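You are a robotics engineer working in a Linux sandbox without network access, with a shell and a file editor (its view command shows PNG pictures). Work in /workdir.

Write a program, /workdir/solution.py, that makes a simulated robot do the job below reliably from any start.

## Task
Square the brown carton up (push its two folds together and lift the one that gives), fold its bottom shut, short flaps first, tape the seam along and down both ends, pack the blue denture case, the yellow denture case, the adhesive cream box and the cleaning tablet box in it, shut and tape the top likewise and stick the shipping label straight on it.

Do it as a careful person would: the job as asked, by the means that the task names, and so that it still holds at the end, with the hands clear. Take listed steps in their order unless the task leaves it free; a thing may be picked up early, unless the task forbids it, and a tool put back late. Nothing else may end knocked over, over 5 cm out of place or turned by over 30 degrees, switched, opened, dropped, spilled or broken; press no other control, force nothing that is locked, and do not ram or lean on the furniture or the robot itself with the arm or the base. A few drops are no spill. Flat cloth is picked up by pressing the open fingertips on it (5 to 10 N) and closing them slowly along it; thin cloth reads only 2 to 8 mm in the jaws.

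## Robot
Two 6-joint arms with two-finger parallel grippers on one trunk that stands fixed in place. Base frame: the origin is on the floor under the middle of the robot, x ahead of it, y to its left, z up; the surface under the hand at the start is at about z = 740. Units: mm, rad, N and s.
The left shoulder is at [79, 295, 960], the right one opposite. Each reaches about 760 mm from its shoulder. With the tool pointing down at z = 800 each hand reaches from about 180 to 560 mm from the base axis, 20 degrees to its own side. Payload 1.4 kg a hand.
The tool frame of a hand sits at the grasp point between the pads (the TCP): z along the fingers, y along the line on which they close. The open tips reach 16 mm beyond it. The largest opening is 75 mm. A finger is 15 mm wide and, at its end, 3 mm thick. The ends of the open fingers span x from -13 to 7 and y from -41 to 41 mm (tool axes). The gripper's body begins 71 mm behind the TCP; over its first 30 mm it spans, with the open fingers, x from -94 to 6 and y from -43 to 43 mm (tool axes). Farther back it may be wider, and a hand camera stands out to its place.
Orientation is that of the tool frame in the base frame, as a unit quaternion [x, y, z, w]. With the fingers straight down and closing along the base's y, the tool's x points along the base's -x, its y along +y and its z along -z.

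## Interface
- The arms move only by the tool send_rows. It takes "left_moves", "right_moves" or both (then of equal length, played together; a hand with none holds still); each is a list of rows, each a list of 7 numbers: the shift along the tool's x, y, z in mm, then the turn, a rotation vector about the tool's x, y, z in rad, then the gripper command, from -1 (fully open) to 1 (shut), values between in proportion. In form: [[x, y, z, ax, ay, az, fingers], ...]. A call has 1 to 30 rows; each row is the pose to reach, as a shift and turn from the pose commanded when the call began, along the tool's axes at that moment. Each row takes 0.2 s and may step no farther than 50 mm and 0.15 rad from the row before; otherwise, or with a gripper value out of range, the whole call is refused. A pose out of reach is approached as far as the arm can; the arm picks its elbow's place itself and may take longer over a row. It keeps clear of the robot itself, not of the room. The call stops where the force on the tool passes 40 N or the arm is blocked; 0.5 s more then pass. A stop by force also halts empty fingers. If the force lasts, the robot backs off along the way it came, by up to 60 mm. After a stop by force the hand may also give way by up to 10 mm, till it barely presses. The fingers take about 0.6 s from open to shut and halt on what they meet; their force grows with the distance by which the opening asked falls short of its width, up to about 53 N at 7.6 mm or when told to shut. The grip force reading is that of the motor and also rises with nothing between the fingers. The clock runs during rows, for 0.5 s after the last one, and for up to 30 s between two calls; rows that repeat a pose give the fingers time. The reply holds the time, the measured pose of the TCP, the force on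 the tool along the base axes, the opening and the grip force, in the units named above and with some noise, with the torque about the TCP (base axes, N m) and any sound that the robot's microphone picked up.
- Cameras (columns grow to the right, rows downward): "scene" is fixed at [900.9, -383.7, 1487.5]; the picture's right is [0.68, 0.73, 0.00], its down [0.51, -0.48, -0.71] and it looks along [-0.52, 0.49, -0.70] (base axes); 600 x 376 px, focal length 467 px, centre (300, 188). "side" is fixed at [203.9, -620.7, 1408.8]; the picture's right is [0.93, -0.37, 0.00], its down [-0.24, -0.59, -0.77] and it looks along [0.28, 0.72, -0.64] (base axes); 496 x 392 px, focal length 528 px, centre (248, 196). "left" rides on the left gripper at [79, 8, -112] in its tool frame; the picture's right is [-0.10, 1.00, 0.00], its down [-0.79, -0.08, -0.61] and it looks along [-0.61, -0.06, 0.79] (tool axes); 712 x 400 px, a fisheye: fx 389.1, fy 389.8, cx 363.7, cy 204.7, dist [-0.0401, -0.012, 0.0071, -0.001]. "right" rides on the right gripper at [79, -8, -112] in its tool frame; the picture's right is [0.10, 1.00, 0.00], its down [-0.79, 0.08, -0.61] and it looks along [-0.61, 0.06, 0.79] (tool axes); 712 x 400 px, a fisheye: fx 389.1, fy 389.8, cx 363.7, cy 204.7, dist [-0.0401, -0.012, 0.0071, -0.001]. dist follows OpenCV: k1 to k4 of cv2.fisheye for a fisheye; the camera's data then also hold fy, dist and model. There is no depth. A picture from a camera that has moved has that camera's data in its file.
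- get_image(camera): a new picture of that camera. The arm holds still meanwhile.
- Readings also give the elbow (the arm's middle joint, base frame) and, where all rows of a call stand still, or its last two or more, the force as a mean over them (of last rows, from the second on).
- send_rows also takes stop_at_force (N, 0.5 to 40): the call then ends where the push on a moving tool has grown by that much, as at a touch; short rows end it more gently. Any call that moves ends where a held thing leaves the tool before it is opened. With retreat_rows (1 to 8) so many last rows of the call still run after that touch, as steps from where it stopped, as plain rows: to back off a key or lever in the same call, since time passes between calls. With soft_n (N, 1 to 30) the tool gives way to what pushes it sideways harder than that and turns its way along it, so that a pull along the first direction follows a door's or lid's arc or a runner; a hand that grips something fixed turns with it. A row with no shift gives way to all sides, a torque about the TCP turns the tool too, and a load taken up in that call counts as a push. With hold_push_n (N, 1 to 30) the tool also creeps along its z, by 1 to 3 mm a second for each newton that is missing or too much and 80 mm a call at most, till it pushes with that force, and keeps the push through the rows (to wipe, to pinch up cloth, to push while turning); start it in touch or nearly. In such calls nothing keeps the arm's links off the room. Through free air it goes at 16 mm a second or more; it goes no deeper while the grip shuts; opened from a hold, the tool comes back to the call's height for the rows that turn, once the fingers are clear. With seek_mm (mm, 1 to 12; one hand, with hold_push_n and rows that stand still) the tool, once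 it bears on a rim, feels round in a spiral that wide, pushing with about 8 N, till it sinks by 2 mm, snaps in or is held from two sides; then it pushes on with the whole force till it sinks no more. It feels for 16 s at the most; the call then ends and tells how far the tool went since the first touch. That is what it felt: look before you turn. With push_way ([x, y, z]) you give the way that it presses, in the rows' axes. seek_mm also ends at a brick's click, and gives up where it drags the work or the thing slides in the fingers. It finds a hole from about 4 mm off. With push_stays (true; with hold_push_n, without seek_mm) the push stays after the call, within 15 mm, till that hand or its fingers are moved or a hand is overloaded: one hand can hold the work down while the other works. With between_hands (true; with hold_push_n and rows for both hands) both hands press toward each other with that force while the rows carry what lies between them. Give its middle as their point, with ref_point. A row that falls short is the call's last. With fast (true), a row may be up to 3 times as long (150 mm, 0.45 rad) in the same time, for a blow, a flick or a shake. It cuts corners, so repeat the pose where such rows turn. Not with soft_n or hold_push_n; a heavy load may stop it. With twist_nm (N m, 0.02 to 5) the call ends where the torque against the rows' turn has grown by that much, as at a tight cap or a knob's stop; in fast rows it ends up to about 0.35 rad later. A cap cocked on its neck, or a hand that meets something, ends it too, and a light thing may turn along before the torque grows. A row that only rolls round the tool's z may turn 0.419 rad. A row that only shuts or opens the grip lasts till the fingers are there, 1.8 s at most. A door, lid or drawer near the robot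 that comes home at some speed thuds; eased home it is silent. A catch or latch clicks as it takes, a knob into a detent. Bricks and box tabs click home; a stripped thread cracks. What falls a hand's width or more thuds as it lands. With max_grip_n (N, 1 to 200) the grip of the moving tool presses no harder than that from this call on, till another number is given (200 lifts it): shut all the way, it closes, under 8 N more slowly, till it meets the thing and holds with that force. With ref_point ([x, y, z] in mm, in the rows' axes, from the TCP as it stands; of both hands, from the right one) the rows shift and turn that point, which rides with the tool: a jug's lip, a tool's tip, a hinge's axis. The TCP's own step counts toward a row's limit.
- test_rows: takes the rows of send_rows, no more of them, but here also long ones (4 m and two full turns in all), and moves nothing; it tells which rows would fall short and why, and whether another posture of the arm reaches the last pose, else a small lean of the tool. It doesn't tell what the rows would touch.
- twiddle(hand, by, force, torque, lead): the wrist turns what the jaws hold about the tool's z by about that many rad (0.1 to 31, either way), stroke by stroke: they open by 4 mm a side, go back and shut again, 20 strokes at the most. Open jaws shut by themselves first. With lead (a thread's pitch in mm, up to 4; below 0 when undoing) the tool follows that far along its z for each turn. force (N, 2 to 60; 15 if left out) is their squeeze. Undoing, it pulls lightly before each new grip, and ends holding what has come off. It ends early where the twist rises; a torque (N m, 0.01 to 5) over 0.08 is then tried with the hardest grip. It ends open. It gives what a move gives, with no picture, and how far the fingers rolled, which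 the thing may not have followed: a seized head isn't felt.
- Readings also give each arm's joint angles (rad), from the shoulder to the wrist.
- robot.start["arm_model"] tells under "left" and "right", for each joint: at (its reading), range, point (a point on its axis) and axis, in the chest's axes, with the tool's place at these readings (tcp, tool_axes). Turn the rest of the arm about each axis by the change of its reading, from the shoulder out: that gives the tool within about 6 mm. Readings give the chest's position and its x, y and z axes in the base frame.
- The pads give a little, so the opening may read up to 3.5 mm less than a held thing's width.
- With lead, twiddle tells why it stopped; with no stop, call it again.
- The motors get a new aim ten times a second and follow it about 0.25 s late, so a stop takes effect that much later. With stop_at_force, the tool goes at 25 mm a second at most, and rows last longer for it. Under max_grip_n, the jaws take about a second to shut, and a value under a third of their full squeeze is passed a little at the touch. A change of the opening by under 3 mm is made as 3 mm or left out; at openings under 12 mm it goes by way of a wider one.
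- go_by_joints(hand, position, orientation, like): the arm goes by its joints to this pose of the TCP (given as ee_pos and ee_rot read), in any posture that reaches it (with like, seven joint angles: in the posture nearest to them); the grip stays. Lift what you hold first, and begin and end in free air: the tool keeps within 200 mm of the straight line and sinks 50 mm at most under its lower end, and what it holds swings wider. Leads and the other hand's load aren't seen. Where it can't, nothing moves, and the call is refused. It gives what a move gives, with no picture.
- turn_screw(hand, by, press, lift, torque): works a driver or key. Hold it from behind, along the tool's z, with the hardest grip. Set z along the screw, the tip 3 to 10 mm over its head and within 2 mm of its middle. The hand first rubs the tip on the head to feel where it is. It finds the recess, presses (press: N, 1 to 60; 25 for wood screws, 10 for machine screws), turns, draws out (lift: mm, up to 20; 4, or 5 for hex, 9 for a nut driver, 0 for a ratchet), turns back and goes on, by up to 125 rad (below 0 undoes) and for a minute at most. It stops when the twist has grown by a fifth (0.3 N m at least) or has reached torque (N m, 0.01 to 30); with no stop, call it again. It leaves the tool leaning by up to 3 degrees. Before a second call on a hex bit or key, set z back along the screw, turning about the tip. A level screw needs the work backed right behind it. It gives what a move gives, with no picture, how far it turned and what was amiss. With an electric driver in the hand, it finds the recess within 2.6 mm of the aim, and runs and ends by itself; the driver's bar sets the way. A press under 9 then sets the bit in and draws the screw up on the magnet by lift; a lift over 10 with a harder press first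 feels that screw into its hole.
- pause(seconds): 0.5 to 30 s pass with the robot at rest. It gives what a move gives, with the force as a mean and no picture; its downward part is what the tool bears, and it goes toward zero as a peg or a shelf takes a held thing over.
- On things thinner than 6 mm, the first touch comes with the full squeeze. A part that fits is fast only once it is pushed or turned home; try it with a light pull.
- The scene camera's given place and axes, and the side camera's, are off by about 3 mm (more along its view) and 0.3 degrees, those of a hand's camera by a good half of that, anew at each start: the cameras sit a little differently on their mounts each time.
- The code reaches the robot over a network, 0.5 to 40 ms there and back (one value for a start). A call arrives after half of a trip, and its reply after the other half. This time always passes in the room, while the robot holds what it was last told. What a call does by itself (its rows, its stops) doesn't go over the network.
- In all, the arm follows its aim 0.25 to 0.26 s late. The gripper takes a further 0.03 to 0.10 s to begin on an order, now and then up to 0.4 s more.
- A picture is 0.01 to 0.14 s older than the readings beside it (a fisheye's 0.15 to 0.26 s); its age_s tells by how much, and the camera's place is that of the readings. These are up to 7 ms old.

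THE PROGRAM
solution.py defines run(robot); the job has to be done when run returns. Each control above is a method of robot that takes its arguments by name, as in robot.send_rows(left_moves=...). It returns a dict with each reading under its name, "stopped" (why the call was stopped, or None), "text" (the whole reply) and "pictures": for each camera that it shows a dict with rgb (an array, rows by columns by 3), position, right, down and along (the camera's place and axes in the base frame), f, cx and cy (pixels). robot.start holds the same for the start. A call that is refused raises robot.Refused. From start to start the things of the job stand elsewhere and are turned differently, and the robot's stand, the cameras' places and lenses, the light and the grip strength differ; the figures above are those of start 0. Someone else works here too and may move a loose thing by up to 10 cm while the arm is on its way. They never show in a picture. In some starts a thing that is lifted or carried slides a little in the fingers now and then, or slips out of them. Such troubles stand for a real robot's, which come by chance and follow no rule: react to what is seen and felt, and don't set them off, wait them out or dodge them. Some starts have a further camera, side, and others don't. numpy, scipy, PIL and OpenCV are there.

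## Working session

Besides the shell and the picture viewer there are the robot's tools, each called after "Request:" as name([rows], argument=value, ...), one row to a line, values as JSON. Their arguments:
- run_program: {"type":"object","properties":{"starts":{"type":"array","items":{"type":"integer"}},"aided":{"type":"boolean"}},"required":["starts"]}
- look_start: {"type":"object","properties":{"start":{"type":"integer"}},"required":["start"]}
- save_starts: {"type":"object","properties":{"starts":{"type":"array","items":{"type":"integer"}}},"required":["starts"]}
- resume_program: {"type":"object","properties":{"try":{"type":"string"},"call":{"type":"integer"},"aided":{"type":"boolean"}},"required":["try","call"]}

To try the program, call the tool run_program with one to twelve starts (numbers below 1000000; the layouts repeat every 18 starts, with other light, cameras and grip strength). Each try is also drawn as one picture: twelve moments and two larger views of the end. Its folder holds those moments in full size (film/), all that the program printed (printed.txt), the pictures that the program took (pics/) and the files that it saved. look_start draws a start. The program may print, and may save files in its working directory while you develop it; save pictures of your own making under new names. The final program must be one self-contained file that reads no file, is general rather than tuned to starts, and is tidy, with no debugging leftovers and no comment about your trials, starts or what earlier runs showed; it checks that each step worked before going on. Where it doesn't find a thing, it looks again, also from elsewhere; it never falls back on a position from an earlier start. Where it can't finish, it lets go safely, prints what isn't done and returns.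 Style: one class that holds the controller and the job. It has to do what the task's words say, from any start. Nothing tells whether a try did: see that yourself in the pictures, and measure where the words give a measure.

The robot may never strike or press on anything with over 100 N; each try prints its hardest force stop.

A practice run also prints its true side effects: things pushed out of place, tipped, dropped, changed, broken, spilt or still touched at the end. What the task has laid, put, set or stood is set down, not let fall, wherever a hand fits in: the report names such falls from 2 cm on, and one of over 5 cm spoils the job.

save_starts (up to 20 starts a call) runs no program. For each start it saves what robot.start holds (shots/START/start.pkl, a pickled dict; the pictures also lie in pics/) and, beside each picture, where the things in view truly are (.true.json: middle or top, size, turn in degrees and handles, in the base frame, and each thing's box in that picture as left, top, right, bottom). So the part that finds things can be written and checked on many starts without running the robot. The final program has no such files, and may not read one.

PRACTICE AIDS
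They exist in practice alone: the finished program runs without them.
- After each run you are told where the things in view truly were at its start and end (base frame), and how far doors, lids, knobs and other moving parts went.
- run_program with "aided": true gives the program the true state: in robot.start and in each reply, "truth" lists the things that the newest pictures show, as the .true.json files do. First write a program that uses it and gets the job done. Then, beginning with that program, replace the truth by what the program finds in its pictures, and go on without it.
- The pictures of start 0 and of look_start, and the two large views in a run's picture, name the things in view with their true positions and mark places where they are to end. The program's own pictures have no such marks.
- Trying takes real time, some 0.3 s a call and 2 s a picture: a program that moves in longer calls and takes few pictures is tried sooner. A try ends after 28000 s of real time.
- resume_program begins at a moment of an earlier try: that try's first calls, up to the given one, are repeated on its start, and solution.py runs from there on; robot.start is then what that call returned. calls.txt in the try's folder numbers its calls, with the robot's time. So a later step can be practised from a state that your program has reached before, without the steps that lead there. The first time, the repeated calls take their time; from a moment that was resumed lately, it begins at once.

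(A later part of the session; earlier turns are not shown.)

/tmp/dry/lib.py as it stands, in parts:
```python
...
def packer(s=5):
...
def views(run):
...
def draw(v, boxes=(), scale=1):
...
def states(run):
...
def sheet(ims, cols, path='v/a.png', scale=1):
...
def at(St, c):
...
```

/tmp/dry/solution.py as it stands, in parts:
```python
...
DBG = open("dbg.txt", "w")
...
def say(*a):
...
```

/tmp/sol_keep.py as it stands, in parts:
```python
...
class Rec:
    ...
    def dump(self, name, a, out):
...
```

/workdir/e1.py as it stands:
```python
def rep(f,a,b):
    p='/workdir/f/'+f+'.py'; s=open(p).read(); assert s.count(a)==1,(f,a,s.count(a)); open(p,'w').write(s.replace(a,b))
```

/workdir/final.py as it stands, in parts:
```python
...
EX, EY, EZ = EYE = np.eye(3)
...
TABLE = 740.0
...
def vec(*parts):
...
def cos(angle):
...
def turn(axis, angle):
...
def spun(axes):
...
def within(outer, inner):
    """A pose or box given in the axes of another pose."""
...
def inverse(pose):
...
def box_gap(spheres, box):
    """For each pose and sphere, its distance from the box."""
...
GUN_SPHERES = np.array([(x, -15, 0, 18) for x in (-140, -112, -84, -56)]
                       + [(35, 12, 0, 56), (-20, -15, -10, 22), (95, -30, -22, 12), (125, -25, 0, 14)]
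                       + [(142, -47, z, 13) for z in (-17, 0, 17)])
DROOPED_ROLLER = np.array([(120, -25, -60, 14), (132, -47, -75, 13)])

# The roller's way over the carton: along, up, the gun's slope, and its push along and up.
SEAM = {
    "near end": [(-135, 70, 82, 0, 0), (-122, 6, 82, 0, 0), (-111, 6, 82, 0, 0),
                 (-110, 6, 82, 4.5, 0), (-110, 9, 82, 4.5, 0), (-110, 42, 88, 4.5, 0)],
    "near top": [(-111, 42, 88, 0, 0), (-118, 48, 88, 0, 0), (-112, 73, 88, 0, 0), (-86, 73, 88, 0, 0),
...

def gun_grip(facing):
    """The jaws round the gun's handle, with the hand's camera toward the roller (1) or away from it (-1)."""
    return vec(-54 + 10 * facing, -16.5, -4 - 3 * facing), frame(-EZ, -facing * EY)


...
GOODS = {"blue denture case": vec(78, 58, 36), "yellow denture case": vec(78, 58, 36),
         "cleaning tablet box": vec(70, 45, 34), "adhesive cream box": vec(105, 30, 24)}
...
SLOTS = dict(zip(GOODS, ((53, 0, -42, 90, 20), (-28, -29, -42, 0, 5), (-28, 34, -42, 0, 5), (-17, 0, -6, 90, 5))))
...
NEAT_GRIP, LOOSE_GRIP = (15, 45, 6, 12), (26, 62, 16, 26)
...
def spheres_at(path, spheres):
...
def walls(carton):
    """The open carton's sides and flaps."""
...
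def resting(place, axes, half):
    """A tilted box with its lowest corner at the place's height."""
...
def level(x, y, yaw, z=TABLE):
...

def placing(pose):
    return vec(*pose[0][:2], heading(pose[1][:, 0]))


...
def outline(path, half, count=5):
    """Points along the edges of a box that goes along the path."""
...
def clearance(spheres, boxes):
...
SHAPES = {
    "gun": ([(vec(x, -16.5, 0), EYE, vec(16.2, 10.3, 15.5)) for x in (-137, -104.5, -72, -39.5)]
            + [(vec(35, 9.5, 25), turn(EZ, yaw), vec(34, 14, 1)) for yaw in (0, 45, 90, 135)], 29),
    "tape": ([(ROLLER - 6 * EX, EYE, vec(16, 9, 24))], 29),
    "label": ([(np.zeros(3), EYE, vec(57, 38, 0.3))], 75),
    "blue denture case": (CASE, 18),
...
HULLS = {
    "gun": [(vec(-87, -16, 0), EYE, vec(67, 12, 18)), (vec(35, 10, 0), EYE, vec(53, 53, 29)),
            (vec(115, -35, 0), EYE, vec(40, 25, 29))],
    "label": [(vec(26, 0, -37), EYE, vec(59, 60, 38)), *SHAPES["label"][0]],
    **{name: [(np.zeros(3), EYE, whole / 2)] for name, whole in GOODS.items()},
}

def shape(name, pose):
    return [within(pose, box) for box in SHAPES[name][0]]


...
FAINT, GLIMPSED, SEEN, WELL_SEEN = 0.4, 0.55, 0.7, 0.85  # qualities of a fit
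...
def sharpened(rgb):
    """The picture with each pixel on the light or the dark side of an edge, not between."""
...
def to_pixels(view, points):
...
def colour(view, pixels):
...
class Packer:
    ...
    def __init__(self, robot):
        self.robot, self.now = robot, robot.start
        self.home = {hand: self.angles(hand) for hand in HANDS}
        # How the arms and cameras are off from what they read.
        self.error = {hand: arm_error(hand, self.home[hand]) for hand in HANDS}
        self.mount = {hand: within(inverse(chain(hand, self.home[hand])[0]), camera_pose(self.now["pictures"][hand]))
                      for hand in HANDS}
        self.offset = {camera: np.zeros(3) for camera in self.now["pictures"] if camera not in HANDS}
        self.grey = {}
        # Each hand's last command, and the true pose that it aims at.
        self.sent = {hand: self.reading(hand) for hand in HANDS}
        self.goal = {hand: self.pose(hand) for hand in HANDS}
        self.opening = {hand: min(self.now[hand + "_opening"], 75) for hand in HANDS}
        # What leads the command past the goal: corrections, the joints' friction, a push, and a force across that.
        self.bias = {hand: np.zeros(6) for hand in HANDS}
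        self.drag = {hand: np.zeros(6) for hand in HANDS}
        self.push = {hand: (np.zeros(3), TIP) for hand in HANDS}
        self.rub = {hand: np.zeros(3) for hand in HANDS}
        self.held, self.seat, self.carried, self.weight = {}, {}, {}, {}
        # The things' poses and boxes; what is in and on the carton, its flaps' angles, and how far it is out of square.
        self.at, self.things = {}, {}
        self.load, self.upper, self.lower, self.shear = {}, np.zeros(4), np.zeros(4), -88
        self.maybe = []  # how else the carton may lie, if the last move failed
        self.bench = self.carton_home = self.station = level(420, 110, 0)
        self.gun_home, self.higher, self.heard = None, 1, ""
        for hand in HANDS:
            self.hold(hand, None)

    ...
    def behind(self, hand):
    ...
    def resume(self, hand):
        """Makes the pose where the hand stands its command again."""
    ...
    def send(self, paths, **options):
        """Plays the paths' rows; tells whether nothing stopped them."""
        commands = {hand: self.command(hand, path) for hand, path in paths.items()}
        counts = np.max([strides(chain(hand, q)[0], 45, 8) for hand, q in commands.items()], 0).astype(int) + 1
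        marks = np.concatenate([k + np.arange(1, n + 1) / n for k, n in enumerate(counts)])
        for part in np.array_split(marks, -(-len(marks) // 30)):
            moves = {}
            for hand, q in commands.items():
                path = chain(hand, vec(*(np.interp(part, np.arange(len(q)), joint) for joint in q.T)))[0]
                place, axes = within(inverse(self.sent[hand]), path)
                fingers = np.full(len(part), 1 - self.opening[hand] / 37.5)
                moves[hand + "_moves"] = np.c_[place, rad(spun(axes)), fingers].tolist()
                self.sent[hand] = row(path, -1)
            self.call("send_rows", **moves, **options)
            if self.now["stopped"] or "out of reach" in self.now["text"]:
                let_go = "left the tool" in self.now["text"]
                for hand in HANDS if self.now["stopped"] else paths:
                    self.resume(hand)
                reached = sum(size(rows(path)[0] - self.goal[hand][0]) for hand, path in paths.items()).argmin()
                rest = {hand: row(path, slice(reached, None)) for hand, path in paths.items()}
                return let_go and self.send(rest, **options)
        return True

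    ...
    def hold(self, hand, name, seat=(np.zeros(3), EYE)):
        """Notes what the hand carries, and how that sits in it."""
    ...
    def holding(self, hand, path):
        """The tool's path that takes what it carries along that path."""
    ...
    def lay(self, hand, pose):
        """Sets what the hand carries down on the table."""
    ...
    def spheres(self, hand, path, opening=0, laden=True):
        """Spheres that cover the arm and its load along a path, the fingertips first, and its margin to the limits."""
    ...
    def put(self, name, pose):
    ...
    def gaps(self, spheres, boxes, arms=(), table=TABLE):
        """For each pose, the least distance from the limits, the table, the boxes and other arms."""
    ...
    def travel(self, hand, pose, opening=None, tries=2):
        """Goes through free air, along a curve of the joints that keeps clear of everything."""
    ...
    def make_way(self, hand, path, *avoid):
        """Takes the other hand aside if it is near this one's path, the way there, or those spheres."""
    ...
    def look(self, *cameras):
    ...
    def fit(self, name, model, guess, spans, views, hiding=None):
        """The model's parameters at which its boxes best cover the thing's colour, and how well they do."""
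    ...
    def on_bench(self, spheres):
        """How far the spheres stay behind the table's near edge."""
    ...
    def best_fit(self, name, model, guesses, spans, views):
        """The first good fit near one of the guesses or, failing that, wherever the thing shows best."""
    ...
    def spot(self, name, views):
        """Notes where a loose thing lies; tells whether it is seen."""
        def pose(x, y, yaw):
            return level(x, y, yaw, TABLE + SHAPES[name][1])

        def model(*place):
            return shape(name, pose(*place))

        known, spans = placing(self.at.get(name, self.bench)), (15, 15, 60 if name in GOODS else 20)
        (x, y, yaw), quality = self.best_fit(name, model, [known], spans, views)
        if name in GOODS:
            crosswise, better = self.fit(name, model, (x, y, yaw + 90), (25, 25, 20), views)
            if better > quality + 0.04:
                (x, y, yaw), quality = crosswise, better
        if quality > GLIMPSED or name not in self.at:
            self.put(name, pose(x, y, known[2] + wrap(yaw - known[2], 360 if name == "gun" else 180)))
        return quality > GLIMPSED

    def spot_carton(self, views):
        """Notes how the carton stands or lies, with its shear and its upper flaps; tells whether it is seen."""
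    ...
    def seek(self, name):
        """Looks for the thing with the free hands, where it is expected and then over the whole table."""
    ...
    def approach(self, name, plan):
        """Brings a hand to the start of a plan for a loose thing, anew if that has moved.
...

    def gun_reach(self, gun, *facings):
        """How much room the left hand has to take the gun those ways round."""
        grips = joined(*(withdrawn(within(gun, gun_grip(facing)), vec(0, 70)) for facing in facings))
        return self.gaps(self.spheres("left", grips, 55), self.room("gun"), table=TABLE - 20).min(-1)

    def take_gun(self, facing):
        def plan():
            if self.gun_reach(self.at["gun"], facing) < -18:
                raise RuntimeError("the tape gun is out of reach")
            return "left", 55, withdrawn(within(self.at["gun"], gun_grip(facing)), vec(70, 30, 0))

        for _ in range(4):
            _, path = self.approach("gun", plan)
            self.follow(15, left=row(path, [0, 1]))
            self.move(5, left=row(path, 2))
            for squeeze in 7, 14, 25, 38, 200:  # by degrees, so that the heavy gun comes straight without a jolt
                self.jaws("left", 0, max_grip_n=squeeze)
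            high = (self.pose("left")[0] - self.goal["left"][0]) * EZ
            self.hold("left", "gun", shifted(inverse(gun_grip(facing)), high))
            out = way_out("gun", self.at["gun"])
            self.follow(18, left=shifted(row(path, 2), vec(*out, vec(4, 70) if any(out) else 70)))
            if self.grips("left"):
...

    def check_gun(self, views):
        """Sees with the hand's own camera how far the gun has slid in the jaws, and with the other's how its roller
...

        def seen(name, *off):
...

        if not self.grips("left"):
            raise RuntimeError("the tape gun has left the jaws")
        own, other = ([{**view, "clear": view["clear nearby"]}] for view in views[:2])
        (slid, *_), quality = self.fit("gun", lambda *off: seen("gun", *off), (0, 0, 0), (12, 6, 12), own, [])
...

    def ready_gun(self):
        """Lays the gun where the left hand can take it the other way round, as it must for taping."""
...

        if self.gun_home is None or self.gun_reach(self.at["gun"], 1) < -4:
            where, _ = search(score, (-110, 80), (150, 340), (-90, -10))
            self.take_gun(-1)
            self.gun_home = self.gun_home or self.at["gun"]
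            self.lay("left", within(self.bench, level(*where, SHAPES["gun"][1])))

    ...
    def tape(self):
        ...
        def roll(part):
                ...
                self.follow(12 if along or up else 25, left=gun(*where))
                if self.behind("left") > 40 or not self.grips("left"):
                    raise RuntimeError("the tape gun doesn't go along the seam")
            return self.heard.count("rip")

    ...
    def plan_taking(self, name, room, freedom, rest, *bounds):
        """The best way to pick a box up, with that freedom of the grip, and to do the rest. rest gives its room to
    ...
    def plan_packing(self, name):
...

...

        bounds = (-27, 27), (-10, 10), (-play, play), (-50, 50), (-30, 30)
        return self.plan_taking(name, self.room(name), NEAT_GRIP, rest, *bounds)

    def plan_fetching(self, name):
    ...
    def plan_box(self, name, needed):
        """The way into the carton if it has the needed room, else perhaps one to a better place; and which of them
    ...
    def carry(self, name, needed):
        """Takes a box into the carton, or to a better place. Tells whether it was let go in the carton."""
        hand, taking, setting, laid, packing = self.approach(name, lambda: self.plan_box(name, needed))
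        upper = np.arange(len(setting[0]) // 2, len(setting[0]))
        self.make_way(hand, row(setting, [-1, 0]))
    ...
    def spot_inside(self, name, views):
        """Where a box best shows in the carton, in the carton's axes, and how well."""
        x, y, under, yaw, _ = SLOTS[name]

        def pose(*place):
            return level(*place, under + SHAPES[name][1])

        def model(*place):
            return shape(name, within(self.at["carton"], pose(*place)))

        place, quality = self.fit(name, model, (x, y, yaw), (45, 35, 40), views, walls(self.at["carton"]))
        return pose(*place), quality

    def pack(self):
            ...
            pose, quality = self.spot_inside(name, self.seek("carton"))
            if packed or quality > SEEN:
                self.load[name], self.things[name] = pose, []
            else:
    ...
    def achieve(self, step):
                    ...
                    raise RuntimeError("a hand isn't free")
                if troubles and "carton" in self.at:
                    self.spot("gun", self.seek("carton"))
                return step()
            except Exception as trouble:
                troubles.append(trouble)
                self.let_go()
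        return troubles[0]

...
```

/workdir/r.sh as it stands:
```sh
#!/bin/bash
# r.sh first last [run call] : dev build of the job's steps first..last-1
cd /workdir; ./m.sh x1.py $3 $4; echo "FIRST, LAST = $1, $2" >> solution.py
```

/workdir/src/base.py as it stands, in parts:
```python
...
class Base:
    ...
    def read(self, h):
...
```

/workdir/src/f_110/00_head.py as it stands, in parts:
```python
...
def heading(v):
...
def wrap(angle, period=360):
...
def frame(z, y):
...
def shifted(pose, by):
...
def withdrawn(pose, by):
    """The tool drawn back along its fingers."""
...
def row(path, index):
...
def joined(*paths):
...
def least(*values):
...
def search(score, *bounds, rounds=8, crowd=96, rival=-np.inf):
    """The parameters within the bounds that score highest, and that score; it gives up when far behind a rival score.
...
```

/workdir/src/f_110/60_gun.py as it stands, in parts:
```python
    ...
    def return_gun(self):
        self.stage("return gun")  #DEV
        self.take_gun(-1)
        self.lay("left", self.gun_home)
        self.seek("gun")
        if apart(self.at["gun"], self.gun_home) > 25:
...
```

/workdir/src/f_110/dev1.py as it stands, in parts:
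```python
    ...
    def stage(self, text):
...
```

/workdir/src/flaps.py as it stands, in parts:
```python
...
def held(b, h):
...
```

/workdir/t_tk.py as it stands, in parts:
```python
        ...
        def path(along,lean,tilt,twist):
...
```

```bash
cd /workdir && ./r.sh 0 11 && cat > t_cream.py <<'E'
"""t_cream.py runs...: tilted fit of the cream box after it is packed"""
from lib import *
import glob, os, re, pickle
S.DBG=open('/dev/null','w')
name='adhesive cream box'; ims=[]
def cases(d):
    p='/tmp/cream_'+d+'.pkl'
    if os.path.exists(p): return pickle.load(open(p,'rb'))
    txt=open('runs/%s/dbg.txt'%d).read()
    m=list(re.finditer(r'seen (\d+) carton q\d+\n +in \[',txt))
    if not m: return None
    n=int(m[-1].group(1)); st=states(d)[n]
    f=open('runs/%s/views.pkl'%d,'rb'); V=[]
    while True:
        try: v=pickle.load(f)
        except EOFError: break
        if n-4<v['call']<=n: V.append(v)
        if v['call']>n: break
    pickle.dump((n,st,V),open(p,'wb')); return n,st,V
def load(d):
    c=cases(d)
    if not c: return None
    n,st,V=c
    for v in V:
        v['rgb'] = cv2.imdecode(v.pop('png'), 1); v['clear'] = cv2.imdecode(v['clear'], 0); v['planes'] = cv2.split(sharpened(v['rgb']))
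    b=packer(); vars(b).update(st); return n,b,V
if __name__=='__main__':
  for d in sorted(x.split('/')[1] for a in sys.argv[1:] for x in glob.glob('runs/%s*/views.pkl'%a)):
    try: c=load(d)
    except Exception as e: print(d,'ERR',e); continue
    if not c: continue
    n,b,V=c; C=b.at['carton']
    pose,q=b.spot_inside(name,V)
    def tilted(x,y,yaw,pitch):
        return resting(vec(x,y,-6),turn(EZ,yaw)@turn(EY,pitch),GOODS[name]/2)
    out=[]
    for p0 in (0,-28,28):
        f,qq=b.fit(name,lambda *a:[within(within(C,tilted(*a)),HULLS[name][0])],(*placing(pose)[:1],-p0*.7,placing(pose)[2],p0),(20,20,15,12),V,walls(C)); out.append((f.round(),int(100*qq)))
    print(d,n,b.upper.round(),placing(pose).round(),int(100*q),'|',*[x for o in out for x in o],flush=True)
E
export OMP_NUM_THREADS=1; time python3 t_cream.py 110_start391 109 108 107
```

```text
107_start307 807 [ -0. -17.   2. -14.] [-10.  -5.  94.] 95 | [-11.  -2.  96.   0.] 74 [-11.  -2.  96.  -0.] 74 [-11.  -3.  96.  -0.] 74
107_start308 660 [  0. -17.  -2. -14.] [-5. -2. 92.] 93 | [-5. -2. 92.  0.] 88 [-5. -2. 92. -0.] 88 [-5. -2. 92.  0.] 89
107_start309 790 [ -4. -22.  -0.  -6.] [-81.  -2.  84.] 0 | [-83.   8.  83. -19.] 0 [-93. -28.  87. -39.] 0 [-87.  -1.  82.  51.] -1
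107_start310 741 [ -2. -10.  -0. -15.] [-8. -4. 97.] 90 | [-7. -4. 97.  0.] 84 [-10.  -4. 100.  -1.] 84 [-9. -4. 95.  3.] 78
107_start314 668 [ -1. -15.   0. -14.] [-15.  -2.  91.] 94 | [-10.  -2.  88.   0.] 83 [-15.  -1.  95.   0.] 74 [-10.  -1.  89.   0.] 82
107_start315 760 [ -1. -14.   2. -15.] [-12.  -6.  94.] 93 | [-11.  -6.  94.   0.] 93 [-10.  -5.  93.  -0.] 94 [-11.  -5.  94.   0.] 93
107_start318 654 [  1. -17.   1. -14.] [-8.  0. 91.] 95 | [-2. -0. 89.  0.] 80 [-7. -6. 94. -5.] 79 [-7.  7. 88.  5.] 77
107_start319 789 [  1. -18.   1. -14.] [-10.  -3.  92.] 88 | [-9. -3. 92.  0.] 86 [-14.  -3.  97.  -1.] 84 [-9. -2. 91.  5.] 80
107_start321 691 [  1. -16.  -1. -13.] [-11.   0.  92.] 95 | [-12.   1.  92.   0.] 94 [-12.   0.  93.  -0.] 94 [-11.   1.  91.   2.] 91
107_start323 779 [ -0. -12.   0. -16.] [-7.  4. 95.] 90 | [-8.  5. 95.  0.] 87 [-11.   4.  98.  -0.] 84 [-9.  5. 95. -0.] 85
107_start336 706 [  1. -17.   1. -14.] [-9.  1. 96.] 93 | [-4.  2. 94.  0.] 80 [-10. -13. 104. -18.] 74 [-4.  2. 92.  0.] 80
107_start339 663 [  2. -15.  -0. -15.] [-11.   2.  93.] 94 | [-11.   2.  92.   0.] 91 [-11.   2.  92.  -0.] 90 [-10.   3.  90.  -0.] 92
108_start309 726 [ -2. -15.   0. -15.] [-9. -2. 89.] 95 | [-9. -3. 89.  0.] 89 [-10.  -3.  91.   0.] 88 [-9. -3. 90.  0.] 89
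108_start343 843 [  1. -10.  -1. -16.] [-14.  -5.  92.] 91 | [-15.  -5.  86.   0.] 87 [-15.  -6.  86.  -0.] 87 [-16.  -3.  87.   0.] 86
108_start345 706 [  0. -14.  -2. -16.] [-6. -1. 89.] 93 | [-9. -2. 91.  0.] 92 [-9. -1. 91.  0.] 90 [-9. -1. 90.  0.] 91
108_start346 719 [  1. -20.   0. -14.] [-7. -1. 93.] 94 | [-8. -1. 94.  0.] 89 [-11.  -1.  97.  -0.] 88 [-10.  -1.  96.  -0.] 89
108_start349 816 [  0. -15.   1. -16.] [-10.   1.  96.] 92 | [-9.  2. 95.  0.] 84 [-11.   2.  97.  -0.] 82 [-8.  2. 94.  0.] 83
108_start351 780 [  1. -14.   0. -15.] [-16.   6.  91.] 94 | [-16.   6.  91.   0.] 88 [-16.   6.  90.   0.] 88 [-15.   5.  89.   2.] 90
108_start352 736 [ -4. -14.   1. -14.] [-9.  5. 94.] 95 | [-7.  9. 92.  0.] 78 [-10.   8.  96.   0.] 75 [-6.  9. 92.  2.] 79
108_start354 673 [  1. -16.   1. -15.] [-7.  1. 96.] 92 | [-4.  0. 94.  0.] 79 [-3.  0. 93.  0.] 79 [-3.  2. 92.  0.] 79
108_start355 789 [  2. -21.  -1. -14.] [-13.   1.  92.] 91 | [-13.   2.  92.   0.] 88 [-13.   2.  92.  -0.] 88 [-13.   2.  92.   0.] 89
108_start356 728 [ -1. -14.   2. -14.] [-18.  -7.  92.] 95 | [-16.  -7.  91.  -1.] 85 [-17.  -8.  92.  -2.] 85 [-18.  -7.  91.   0.] 82
108_start357 724 [  1. -12.  -1. -15.] [-9. -2. 92.] 93 | [-9. -2. 92.  0.] 93 [-9. -1. 93. -0.] 93 [-9. -1. 92.  0.] 93
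108_start359 729 [ -2. -18.  -0. -16.] [-4. -8. 87.] 90 | [-4. -7. 88.  0.] 83 [-5. -7. 89. -0.] 83 [-5. -7. 89. -0.] 83
109_start360 718 [ -1. -13.  21. -14.] [-9. -3. 92.] 93 | [-9. -2. 90.  0.] 88 [-9. -2. 90. -0.] 87 [-9. -2. 90. -0.] 87
109_start362 658 [  0. -14.   0. -15.] [-18.  -6.  89.] 82 | [-19.  -5.  90.   2.] 82 [-19.  -6.  90.  -1.] 82 [-19.  -5.  90.   1.] 82
109_start363 819 [  1. -13.   0. -14.] [-16.   3.  96.] 94 | [-17.   2.  94.   0.] 90 [-25.   1. 105. -12.] 76 [-20.   4.  88.   6.] 69
109_start365 677 [ -0. -14.   0. -15.] [-11.   3.  98.] 92 | [-12.   3.  96.   0.] 86 [-20.   2. 105. -12.] 84 [-12.   3.  97.  -0.] 86
109_start366 654 [ -0. -12.  -0. -15.] [-11.  -6.  92.] 94 | [-8. -7. 89.  0.] 82 [-9. -7. 91. -1.] 82 [-8. -8. 88.  0.] 81
109_start367 870 [  1. -15.   0. -15.] [-9. -2. 91.] 90 | [-9. -2. 92.  0.] 89 [-10.  -2.  92.  -0.] 89 [-10.  -2.  92.  -0.] 89
109_start368 643 [  1. -14.   1. -16.] [-16.   2.  92.] 96 | [-12.   2.  91.   0.] 82 [-14.  -1.  92.  -8.] 78 [-12.   2.  91.  -0.] 82
109_start371 773 [  0. -15.   5. -14.] [-9.  7. 92.] 96 | [-5.  9. 90.  0.] 78 [-4.  9. 93. -7.] 72 [-5.  9. 88.  6.] 76
109_start372 735 [  1. -16.   2. -15.] [-4. -1. 95.] 95 | [-1. -0. 96.  0.] 79 [-1. -3. 97. -3.] 79 [-2.  2. 94.  6.] 76
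109_start373 782 [ -1. -18.   2. -16.] [-18.  10.  89.] 93 | [-18.  10.  86.   0.] 89 [-23.  10.  92.  -5.] 82 [-17.  10.  86.   0.] 89
109_start375 689 [  1. -13.   2. -16.] [-6. -5. 96.] 92 | [-5. -5. 92.  0.] 89 [-4. -5. 92. -0.] 89 [-5. -4. 92.  0.] 89
109_start376 639 [ -1. -16.  -0. -15.] [-9.  6. 94.] 95 | [-2. 12. 90.  3.] 75 [-7. -2. 98. -8.] 71 [-2. 12. 87.  4.] 73
110_start391 929 [  2. -10.   0. -17.] [-24. -23.  83.] 55 | [-26. -20.  87.  11.] 48 [-19. -25.  72. -30.] 52 [-17. -40.  92.  55.] 77
real	0m26.460s
user	0m20.844s
sys	0m2.012s
```

```bash
cd /workdir && cat > t_x.py <<'E'
from lib import *
st=states('110_start391'); name='adhesive cream box'
b=packer(); vars(b).update(st[901]); C=b.at['carton']; print(placing(C), b.upper, [st[k]['upper'] for k in (852,870,894,930,947)], placing(st[930]['at']['carton']))
spare,hand,wide,taking,setting,laid=b.plan_packing(name)
L=within(inverse(C),laid); H=within(inverse(C),setting)
print(spare,hand,wide); print(L[0]); print(L[1][:,:,0].round(2)); np.set_printoptions(precision=2); print(H[0]); print(H[1][0])
for k in range(913,922):
    b2=packer(); vars(b2).update(st[k]); b2.now={**b2.now,**st[k]['was']}
    p=within(inverse(C),b2.pose('right')); print(k,p[0].round(),spun(p[1]@H[1][0].T).round())
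o=outline(laid,GOODS[name]/2,2)
for w in walls(C): print(box_gap(o,w).min(-1).round())
E
python3 t_x.py; cat /tmp/replay110.txt
```

```text
[389.1 112.5  66.7] [  1.9 -10.1   0.3 -16.6] [array([  0.1, -12.1,   0.4, -16.2]), array([ -0.4, -11.3,   1.9, -15.4]), array([  1.9, -10.1,   0.3, -16.6]), array([  0. , -12.4,   0.2, -16.4]), array([ -1.6, -11.6,   1.8, -17.1])] [389.9 111.8  66.5]
12.0 right 56.0
[[-17.   -2.2  19.6]
 [-22.9   3.2  47.5]
 [-28.8   8.7  75.5]
 [-34.7  14.1 103.4]
 [-40.7  19.5 131.4]
 [-46.6  24.9 159.3]]
[[-0.  -1.   0.2]
 [-0.  -1.   0.2]
 [-0.  -1.   0.2]
 [-0.  -1.   0.2]
 [-0.  -1.   0.2]
 [-0.  -1.   0.2]]
[[-20.32   1.5   34.78]
 [-25.91   6.93  62.8 ]
 [-31.49  12.36  90.81]
 [-37.08  17.79 118.8 ]
 [-42.66  23.22 146.77]
 [-48.25  28.65 174.74]]
[[ 0.03  0.98  0.21]
 [ 0.97  0.02 -0.23]
 [-0.23  0.21 -0.95]]
913 [-49.  31. 173.] [0. 6. 0.]
914 [-48.  30. 174.] [ 0.  6. -0.]
915 [-47.  30. 174.] [ 0.  6. -1.]
916 [-42.  24. 145.] [ 0.  5. -1.]
917 [-37.  17. 118.] [-0.  4. -0.]
918 [-21.   4.  41.] [ 0. -0.  0.]
919 [-21.   2.  34.] [ 0. -0.  0.]
920 [-20.   2.  35.] [ 0. -0.  0.]
921 [-48.  24. 174.] [ 0.  6. -1.]
[ 93.  99. 106. 119. 136. 157.]
[ 97.  99. 105. 111. 117. 126.]
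[17. 12. 12. 33. 61. 89.]
[28. 12. 11. 13. 15. 24.]
[59. 55. 54. 59. 76. 99.]
[59. 52. 47. 42. 40. 41.]
[ 13.  18.  32.  58.  86. 114.]
[17. 18. 28. 40. 53. 69.]
110_start390 same 1061 calls, worst 0 left 0
```

```bash
cd /workdir && cat > t_x.py <<'E'
from t_cream import *
n,b,V=load('110_start391'); C=b.at['carton']
def tilted(x,y,z,yaw,pitch,roll): return vec(x,y,z),turn(EZ,yaw)@turn(EY,pitch)@turn(EX,roll)
m=lambda *a:[within(within(C,tilted(*a)),HULLS[name][0])]
out=[]
for g in ((-17,-40,44,92,55,0),(-17,-20,25,90,30,0),(-17,-30,30,90,45,0),(-17,20,25,90,-30,0),(-17,0,25,90,0,0)):
    f,q=b.fit(name,m,g,(20,20,15,15,15,20),V,walls(C)); f,q=b.fit(name,m,f,(10,10,10,10,10,20),V,walls(C)); out.append((q,f)); print(f,q)
f=max(out,key=lambda o:o[0])[1]
slots=[within(within(C,level(*SLOTS[k][:2],SLOTS[k][3],SLOTS[k][2]+SHAPES[k][1])),HULLS[k][0]) for k in list(GOODS)[2:3]]
ims=[]
for v in V[:3]:
    im=draw(v,m(*f)+slots,3); c=(to_pixels(v,C[0]+30*EZ)*3).astype(int); ims.append(im[max(c[1]-380,0):c[1]+380,max(c[0]-300,0):c[0]+300])
sheet(ims,3)
E
python3 t_x.py
```

```text
[-17.4 -38.   45.2  90.2  54.1  16. ] 0.7758752003672043
[-17.4 -38.3  44.8  91.6  53.6  16.9] 0.7741278942077403
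[-17.6 -38.5  45.2  91.6  54.8  16.6] 0.7806112207156017
[-30.3 -16.3   2.2  88.2   4.3  25.3] 0.5865985101527921
[-17.4 -37.8  45.2  91.8  54.1  17.7] 0.7820672973157119
```

View /workdir/v/a.png

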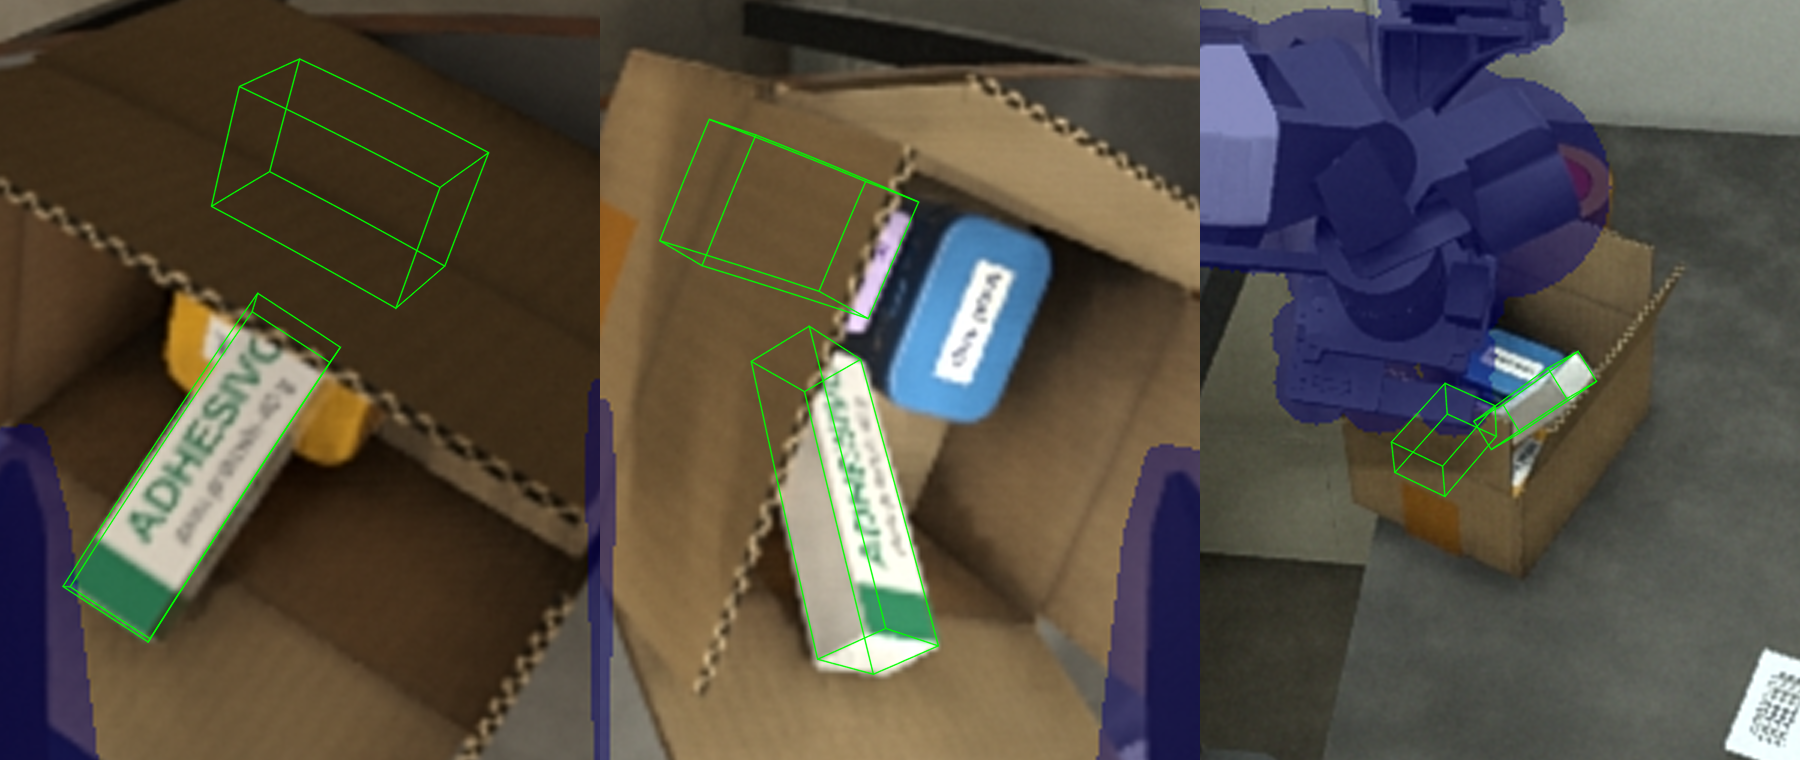

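```bash
cd /workdir
cat > t_x.py <<'E'
from lib import *
import time
S.DBG=open('/dev/null','w')
st=states('110_start385'); V=views('110_start385')
ST={0:(0,29),180:(0,27),-90:(21,50),90:(6,44)}
ims=[]
for n in (413,450,465,882):
    b=packer(); vars(b).update(st[n]); vs=[v for v in V if n-4<v['call']<=n]; res=[]
    for roll,(pitch,h) in ST.items():
        def pose(x,y,yaw): return within(level(x,y,yaw,TABLE+h),(0,turn(EY,-pitch)@turn(EX,roll)))
        def model(*p):
            P=within(level(*p,TABLE+h),(np.zeros(3),turn(EY,-pitch)@turn(EX,roll)))
            B=SHAPES['gun'][0]
            return [within(P,(c*(1,1,cos(roll)),a,s)) for c,a,s in B]
        t=time.time()
        f,q=b.best_fit('gun',model,[placing(b.at['gun'])],(15,15,20),vs); print(n,roll,f,round(q,2),round(time.time()-t,1)); res.append((q,model(*f)))
    if n in (413,450): ims+=[draw(v,max(res,key=lambda r:r[0])[1]) for v in vs[:3:2]]
sheet(ims,2)
E
python3 t_x.py; cat /tmp/replay110.txt
```

```text
413 0 [ 501.   217.8 -113.6] 0.26 0.4
413 180 [516.  269.9  70.7] 0.3 0.3
413 -90 [586.5 341.7  61.9] 0.01 0.4
413 90 [618.3 308.1  57.8] 0.0 0.3
450 0 [ 494.9  231.5 -118.7] 0.68 0.3
450 180 [ 501.5  229.5 -100. ] 0.55 0.3
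450 -90 [ 499.2  226.6 -108.5] 0.92 0.3
450 90 [ 496.6  221.  -106.9] 0.69 0.3
465 0 [ 494.5  228.6 -120.2] 0.68 0.3
465 180 [501.5 227.7 -99.9] 0.55 0.3
465 -90 [ 498.9  223.7 -109. ] 0.9 0.1
465 90 [ 496.5  221.8 -106.8] 0.69 0.3
882 0 [ 499.1  211.7 -134.3] 0.8 0.2
882 180 [ 502.8  209.3 -110.7] 0.66 0.2
882 -90 [ 503.5  208.6 -121.9] 0.87 0.1
882 90 [ 503.1  207.  -118.8] 0.65 0.2
110_start390 same 1061 calls, worst 0 left 0
```

View /workdir/v/a.png

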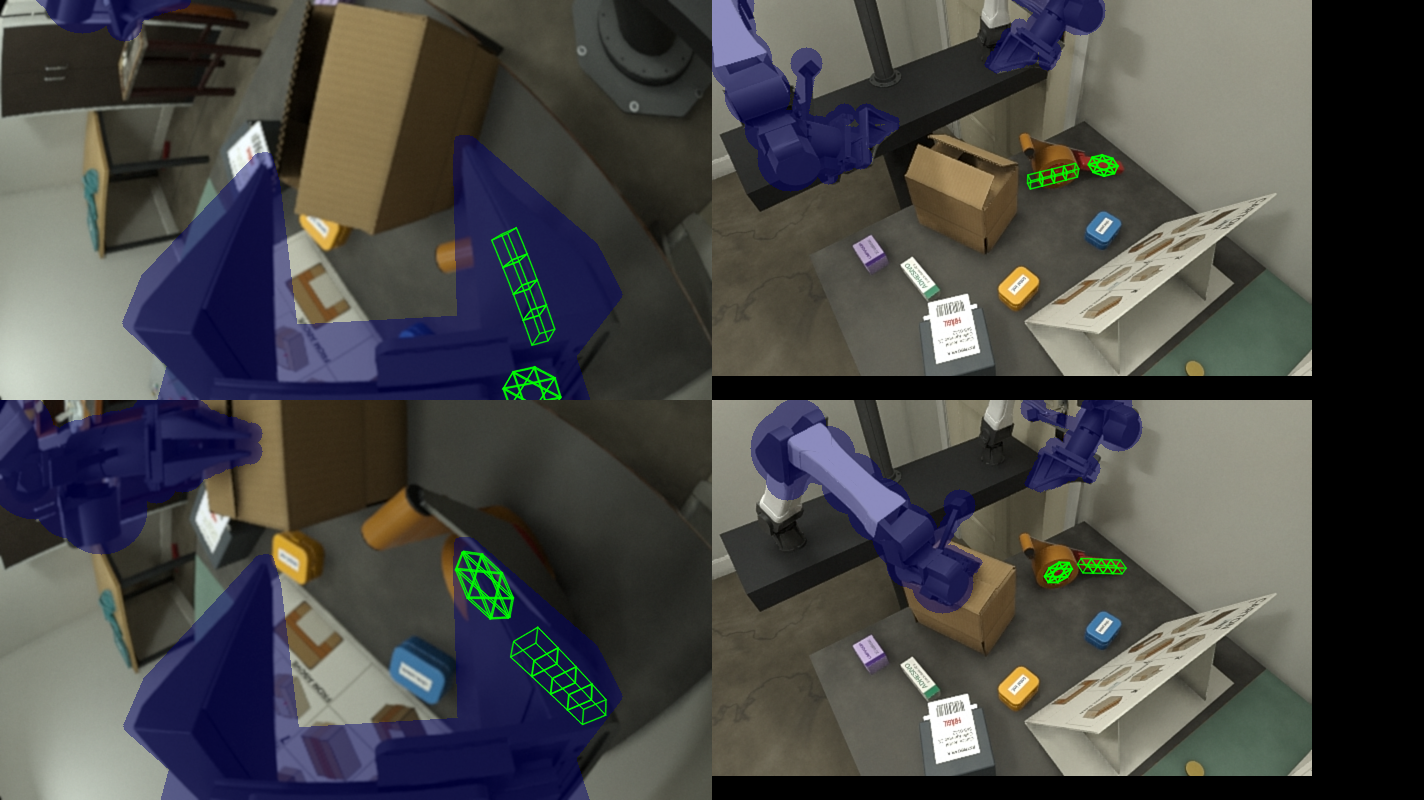

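```bash
cd /workdir && cat > /tmp/e.py <<'E'
exec(open('/workdir/e1.py').read())
rep('05_things', '''DROOPED_ROLLER = np.array([(120, -25, -60, 14), (132, -47, -75, 13)])
''', '''DROOPED_ROLLER = np.array([(120, -25, -60, 14), (132, -47, -75, 13)])
# The rolls at which a fallen gun may stand, each with the roll from which it tips on toward its proper side.
TIPPING = {0: 0, -90: -30, 90: 30, -180: -105}
# For each of those rolls: the gun's slope on the table, and how much higher it is than on its side.
STANCES = {0: (0, 0), -30: (8, 20), -90: (21, 21), -105: (18, 27), -180: (0, -2), 30: (0, 26), 90: (6, 15)}
''')
rep('05_things', '''def gun_grip(facing):
    """The jaws round the gun's handle, with the hand's camera toward the roller (1) or away from it (-1)."""
    return vec(-54 + 10 * facing, -16.5, -4 - 3 * facing), frame(-EZ, -facing * EY)
''', '''def stance(roll):
    slope, higher = STANCES[roll]
    return higher * EZ, turn(EY, -slope) @ turn(EX, roll)


def roll_of(pose):
    """The roll about its x, to the nearest quarter turn."""
    return wrap(90 * round(heading(pose[1][2, [2, 1]]) / 90))


def gun_grip(facing, roll=0):
    """The jaws round the gun's handle from above, with the hand's camera toward the roller (1) or away from it (-1)."""
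    handle = vec(-54, -16.5, 0), turn(EX, -roll)
    return within(handle, (vec(10 * facing, 0, -4 - 3 * facing), frame(-EZ, -facing * EY)))
''')
rep('05_things', '''def shape(name, pose):
    return [within(pose, box) for box in SHAPES[name][0]]''', '''def shape(name, pose, roll=0):
    """The boxes that bear the thing's colour. A gun that has rolled shows its hub on either face."""
    return [within(pose, (middle * (1, 1, cos(roll)), *box)) for middle, *box in SHAPES[name][0]]''')
rep('05_things', '''def placing(pose):''', '''def leans(pose):
    return pose[1][2, 2] < cos(20)


def placing(pose):''')
rep('35_find', '''        """Notes where a loose thing lies; tells whether it is seen."""
        def pose(x, y, yaw):
            return level(x, y, yaw, TABLE + SHAPES[name][1])

        def model(*place):
            return shape(name, pose(*place))

        known, spans = placing(self.at.get(name, self.bench)), (15, 15, 60 if name in GOODS else 20)
        (x, y, yaw), quality = self.best_fit(name, model, [known], spans, views)
        if name in GOODS:
            crosswise, better = self.fit(name, model, (x, y, yaw + 90), (25, 25, 20), views)
            if better > quality + 0.04:
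                (x, y, yaw), quality = crosswise, better
        if quality > GLIMPSED or name not in self.at:
            self.put(name, pose(x, y, known[2] + wrap(yaw - known[2], 360 if name == "gun" else 180)))
''', '''        """Notes where a loose thing lies; tells whether it is seen. A box is also tried crosswise, and a fallen gun
        in each stance."""
        def pose(roll, x, y, yaw):
            return within(level(x, y, yaw, TABLE + SHAPES[name][1]), stance(roll))

        def model(roll):
            return lambda *place: shape(name, pose(roll, *place), roll)

        known, spans = self.at.get(name, self.bench), (15, 15, 60 if name in GOODS else 20)
        roll, known = roll_of(known) * (name == "gun"), placing(known)
        first, quality = self.best_fit(name, model(roll), [known], spans, views)
        x, y, yaw = first
        for other in [0] if name in GOODS else TIPPING if name == "gun" and self.gun_fell else ():
            place, better = self.fit(name, model(other), first + 90 * (name in GOODS) * EZ, (25, 25, 20), views)
            if better > quality + 0.04:
                (x, y, yaw), roll, quality = place, other, better
        if quality > GLIMPSED or name not in self.at:
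            self.put(name, pose(roll, x, y, known[2] + wrap(yaw - known[2], 360 if name == "gun" else 180)))
''')
rep('20_arm', '''        self.gun_home, self.higher, self.heard = None, 1, ""
''', '''        self.gun_home, self.gun_fell, self.troubled, self.higher, self.heard = None, False, False, 1, ""
''')
rep('20_arm', '''                    self.resume(hand)
                reached =''', '''                    self.resume(hand)
                self.check_gun_held()
                reached =''')
rep('60_gun', '''    def gun_reach(self, gun, *facings):
        """How much room the left hand has to take the gun those ways round."""
        grips = joined(*(withdrawn(within(gun, gun_grip(facing)), vec(0, 70)) for facing in facings))
''', '''    def gun_reach(self, gun, *facings, roll=0):
        """How much room the left hand has to take the gun those ways round."""
        grips = joined(*(withdrawn(within(gun, gun_grip(facing, roll)), vec(0, 70)) for facing in facings))
''')
rep('60_gun', '''    def take_gun(self, facing):
        def plan():
            if self.gun_reach(self.at["gun"], facing) < -18:
                raise RuntimeError("the tape gun is out of reach")
            return "left", 55, withdrawn(within(self.at["gun"], gun_grip(facing)), vec(70, 30, 0))
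''', '''    def take_gun(self, facing, roll=0):
        def plan():
            if self.gun_reach(self.at["gun"], facing, roll=roll) < -18:
                raise RuntimeError("the tape gun is out of reach")
            return "left", 55, withdrawn(within(self.at["gun"], gun_grip(facing, roll)), vec(70, 30, 0))
''')
rep('60_gun', "shifted(inverse(gun_grip(facing)), high)", "shifted(inverse(gun_grip(facing, roll)), high)")
rep('60_gun', '''    def check_gun(self, views):''', '''    def check_gun_held(self):
        if self.held["left"] == "gun" and not self.grips("left"):
            self.hold("left", None)
            self.gun_fell = True
            raise RuntimeError("the tape gun has left the jaws")

    def check_gun(self, views):''')
rep('60_gun', '''        if not self.grips("left"):
            raise RuntimeError("the tape gun has left the jaws")
        own,''', '''        self.check_gun_held()
        own,''')
rep('60_gun', '''                if self.behind("left") > 40 or not self.grips("left"):
''', '''                self.check_gun_held()
                if self.behind("left") > 40:
''')
rep('60_gun', '''    def ready_gun(self):''', '''    def right_gun(self):
        """Finds the fallen gun and tips it over until it lies on its proper side. Gives the easier way to take it."""
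        def tipped(*where):
            return within(within(self.bench, level(*where, SHAPES["gun"][1])), stance(TIPPING[roll]))

        def score(*where):
            gun, room = tipped(*where), self.room()
            arm = self.spheres("left", withdrawn(self.holding("left", gun), vec(0, 70)), 65, laden=False)
            laid = spheres_at(gun, GUN_SPHERES)
            return least(self.gaps(arm, room, table=TABLE - 20).min(-1), clearance(laid, room) - 25,
                         self.on_bench(laid) - 25)

        self.seek("gun")
        for _ in range(4):
            self.seek("gun")
            roll = roll_of(self.at["gun"])
            facing = max((-1, 1), key=lambda facing: self.gun_reach(self.at["gun"], facing, roll=roll))
            say("fallen", placing(self.at["gun"]), roll, facing, self.gun_reach(self.at["gun"], facing, roll=roll))  #DEV
            if not roll:
                return facing
            self.take_gun(facing, roll)
            where, _ = search(score, (-110, 130), (0, 340), (-180, 180))
            say("tip", where, search.best)  #DEV
            self.make_way("left", self.holding("left", tipped(*where)))
            self.lay("left", tipped(*where))
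        raise RuntimeError("the tape gun doesn't lie on its side")

    def ready_gun(self):''')
rep('60_gun', '''        if self.gun_home is None or self.gun_reach(self.at["gun"], 1) < -4:
''', '''        if self.gun_home is None or self.gun_fell or self.gun_reach(self.at["gun"], 1) < -4:
''')
rep('60_gun', '''            self.take_gun(-1)
            self.gun_home = self.gun_home or self.at["gun"]
''', '''            self.take_gun(self.right_gun() if self.gun_fell else -1)
            self.gun_fell = False
''')
rep('60_gun', '''            _, path = self.approach("gun", plan)
''', '''            _, path = self.approach("gun", plan)
            self.gun_home = self.gun_home or self.at["gun"]
''')
rep('60_gun', '''        self.stage("return gun")  #DEV
''', '''        self.stage("return gun")  #DEV
        if self.gun_fell:
            self.ready_gun()
''')
rep('85_job', '''                if troubles and "carton" in self.at:
                    self.spot("gun", self.seek("carton"))
''', '''                if self.troubled and "carton" in self.at:
                    self.spot_carton(self.look())  # before an arm moves, as flaps may have sprung up
                    self.spot("gun", self.seek("carton"))
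                self.troubled = False
''')
rep('85_job', '''                troubles.append(trouble)
''', '''                troubles.append(trouble)
                self.troubled = True
''')
# packing
rep('70_pack', '''        return self.plan_taking(name, self.room(name), NEAT_GRIP, rest, *bounds)
''', '''        return self.plan_taking(name, boxes if leans(self.at[name]) else self.room(name), NEAT_GRIP, rest, *bounds)
''')
rep('70_pack', '''        hand, taking, setting, laid, packing = self.approach(name, lambda: self.plan_box(name, needed))
''', '''        if packing := leans(self.at[name]):
            _, hand, opening, taking, setting, laid = self.plan_packing(name)
            say("again", hand, _)  #DEV
            self.make_way(hand, taking)
            self.travel(hand, row(taking, 0), opening)
        else:
            hand, taking, setting, laid, packing = self.approach(name, lambda: self.plan_box(name, needed))
''')
rep('70_pack', '''        """Takes a box into the carton, or to a better place. Tells whether it was let go in the carton."""''',
'''        """Takes a box into the carton, anew if it leans in there, or to a better place.
        Tells whether it was let go in the carton."""''')
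rep('70_pack', '''        """Where a box best shows in the carton, in the carton's axes, and how well."""
        x, y, under, yaw, _ = SLOTS[name]

        def pose(*place):
            return level(*place, under + SHAPES[name][1])

        def model(*place):
            return shape(name, within(self.at["carton"], pose(*place)))

        place, quality = self.fit(name, model, (x, y, yaw), (45, 35, 40), views, walls(self.at["carton"]))
''', '''        """Where a box best shows in the carton, lying or leaning, in the carton's axes, and how well."""
        carton, (*slot, under, yaw, _) = self.at["carton"], SLOTS[name]

        def pose(x, y, yaw, pitch=0):
            return resting(vec(x, y, under), turn(EZ, yaw) @ turn(EY, pitch), GOODS[name] / 2)

        def flat(*place):
            return shape(name, within(carton, pose(*place)))

        def propped(*place):
            return [within(within(carton, pose(*place)), HULLS[name][0])]

        place, quality = self.fit(name, flat, (*slot, yaw), (45, 35, 40), views, walls(carton))
        for pitch in (-40, 40) if quality < SEEN else ():
            guess = vec(*slot, yaw) - 0.6 * pitch * turn(EZ, yaw)[:, 0]
            other, better = self.fit(name, propped, (*guess, pitch), (20, 20, 15, 15), views, walls(carton))
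            say("     propped", other, "q%d" % (100 * better))  #DEV
            if better > max(SEEN, quality + 0.1):
                place, quality = other, better
''')
rep('70_pack', '''            if packed or quality > SEEN:
''', '''            if leans(pose):
                self.put(name, within(self.at["carton"], pose))
            elif packed or quality > SEEN:
''')
E
python3 /tmp/e.py; grep -n "def heading" -A3 f/00_head.py; grep -n "def wrap" -A3 f/00_head.py; grep -n "def within" -A5 f/00_head.py; ./final.sh; ./r.sh 0 11; cat /tmp/replay110.txt
```

```text
68:def heading(v):
69-    return deg(np.arctan2(v[..., 1], v[..., 0]))
70-
71-
72:def wrap(angle, period=360):
73-    return (angle + period / 2) % period - period / 2
74-
75-
109:def within(outer, inner):
110-    """A pose or box given in the axes of another pose."""
111-    return (outer[0] + apply(outer[1], inner[0]), outer[1] @ inner[1], *inner[2:])
112-
113-
114-def inverse(pose):
  2297  14288 118398 final.py
unused __init__
never loaded __init__
rest 2019 {'_slant', '_arm'}
rest 2033 {'_arm'}
rest 2048 {'_tilt'}
longest [119, 120, 120, 120, 120, 120, 120, 120, 120, 120] 0 0
110_start390 same 1061 calls, worst 0 left 0
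110_start393 same 1026 calls, worst 0 left 0
```

```bash
cd /workdir && cat > t_lean.py <<'E'
"""t_lean.py runs...: spot_inside on every recorded moment; prints those that come near to 'leaning'"""
from lib import *
import glob, os, re, pickle, io
N=0
for d in sorted(x.split('/')[1] for a in sys.argv[1:] for x in glob.glob('runs/%s*/views.pkl'%a)):
    txt=open('runs/%s/dbg.txt'%d).read(); ev=[]
    for m in re.finditer(r'seen (\d+) carton q\d+[^\n]*\n +in \[',txt):
        ev.append((int(m.group(1)),re.findall(r'STAGE \d+ \d+s (\w+ \w+ (?:case|box))\n',txt[:m.start()])[-1]))
    f=open('runs/%s/views.pkl'%d,'rb'); V=[]
    try:
        while True: V.append(pickle.load(f))
    except Exception: pass
    f=open('runs/%s/states.pkl'%d,'rb'); st={}
    try:
        while True: n,s=pickle.load(f); st[n]=s
    except Exception: pass
    b=packer()
    for n,name in ev:
        vs=[v for v in V if n-4<v['call']<=n]
        for v in vs: v['rgb'] = cv2.imdecode(v.pop('png'), 1); v['clear'] = cv2.imdecode(v['clear'], 0); v['planes'] = cv2.split(sharpened(v['rgb']))
        vars(b).update(pickle.loads(st[n])); S.DBG=io.StringIO(); pose,q=b.spot_inside(name,vs); out=S.DBG.getvalue(); N+=1
        if any(int(x)>58 for x in re.findall(r'propped.* q(-?\d+)',out)): print(d,n,name[:6],'LEANS'*bool(leans(pose)),re.sub(r'\s+',' ',out),flush=True)
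print(N,'moments')
E
export OMP_NUM_THREADS=1; time python3 t_lean.py 110_start391 110_start390 110_start393 109 108 107 098 099; cat /tmp/replay110.txt
```

```text
107_start310 635 cleani   propped [-43.4 31.8 3.3 -39.1] q70 propped [-33. 45.1 3.1 34.4] q57 in [-37.1 33. 26.9] q63 
107_start319 569 blue d   propped [ 49.2 27.6 82.5 -16.6] q70 propped [34.4 30.4 95.7 31.6] q67 in [ 56.1 32.2 124.8] q69 
108_start356 618 yellow   propped [-40.9 -35.1 -4.9 -15.9] q68 propped [-38.2 -32.7 0.5 5.3] q69 in [-35.8 -30.1 4.8] q64 
109_start365 601 cleani LEANS  propped [-48.4 35.2 0.4 -35.8] q76 propped [-39.8 47. 1. 37.2] q53 in [-48.4 35.2 0.4 -35.8] q76 
109_start372 707 yellow   propped [-31.2 -29.3 1.4 0. ] q68 propped [-31.1 -29.3 1.5 0.2] q69 in [-30.8 -29. -0.6] q68 
109_start373 552 blue d   propped [ 59.2 30.8 93.8 -30.7] q61 propped [64.8 34.6 84.7 29.8] q57 in [ 66.1 29.6 123.6] q63 
110_start391 851 cleani   propped [-35.9 26.8 2.4 -25. ] q63 propped [-52. 35.2 -3.3 36.2] q40 in [-26.5 25.3 2.5] q53 
110_start391 929 adhesi LEANS  propped [-41.7 19.6 119.1 -19.9] q26 propped [-17.1 -39.3 86. 56.6] q77 in [-17.1 -39.3 86. 56.6] q77 
214 moments
110_start390 same 1061 calls, worst 0 left 0
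110_start393 same 1026 calls, worst 0 left 0
real	0m33.380s
user	0m29.865s
sys	0m2.268s
```

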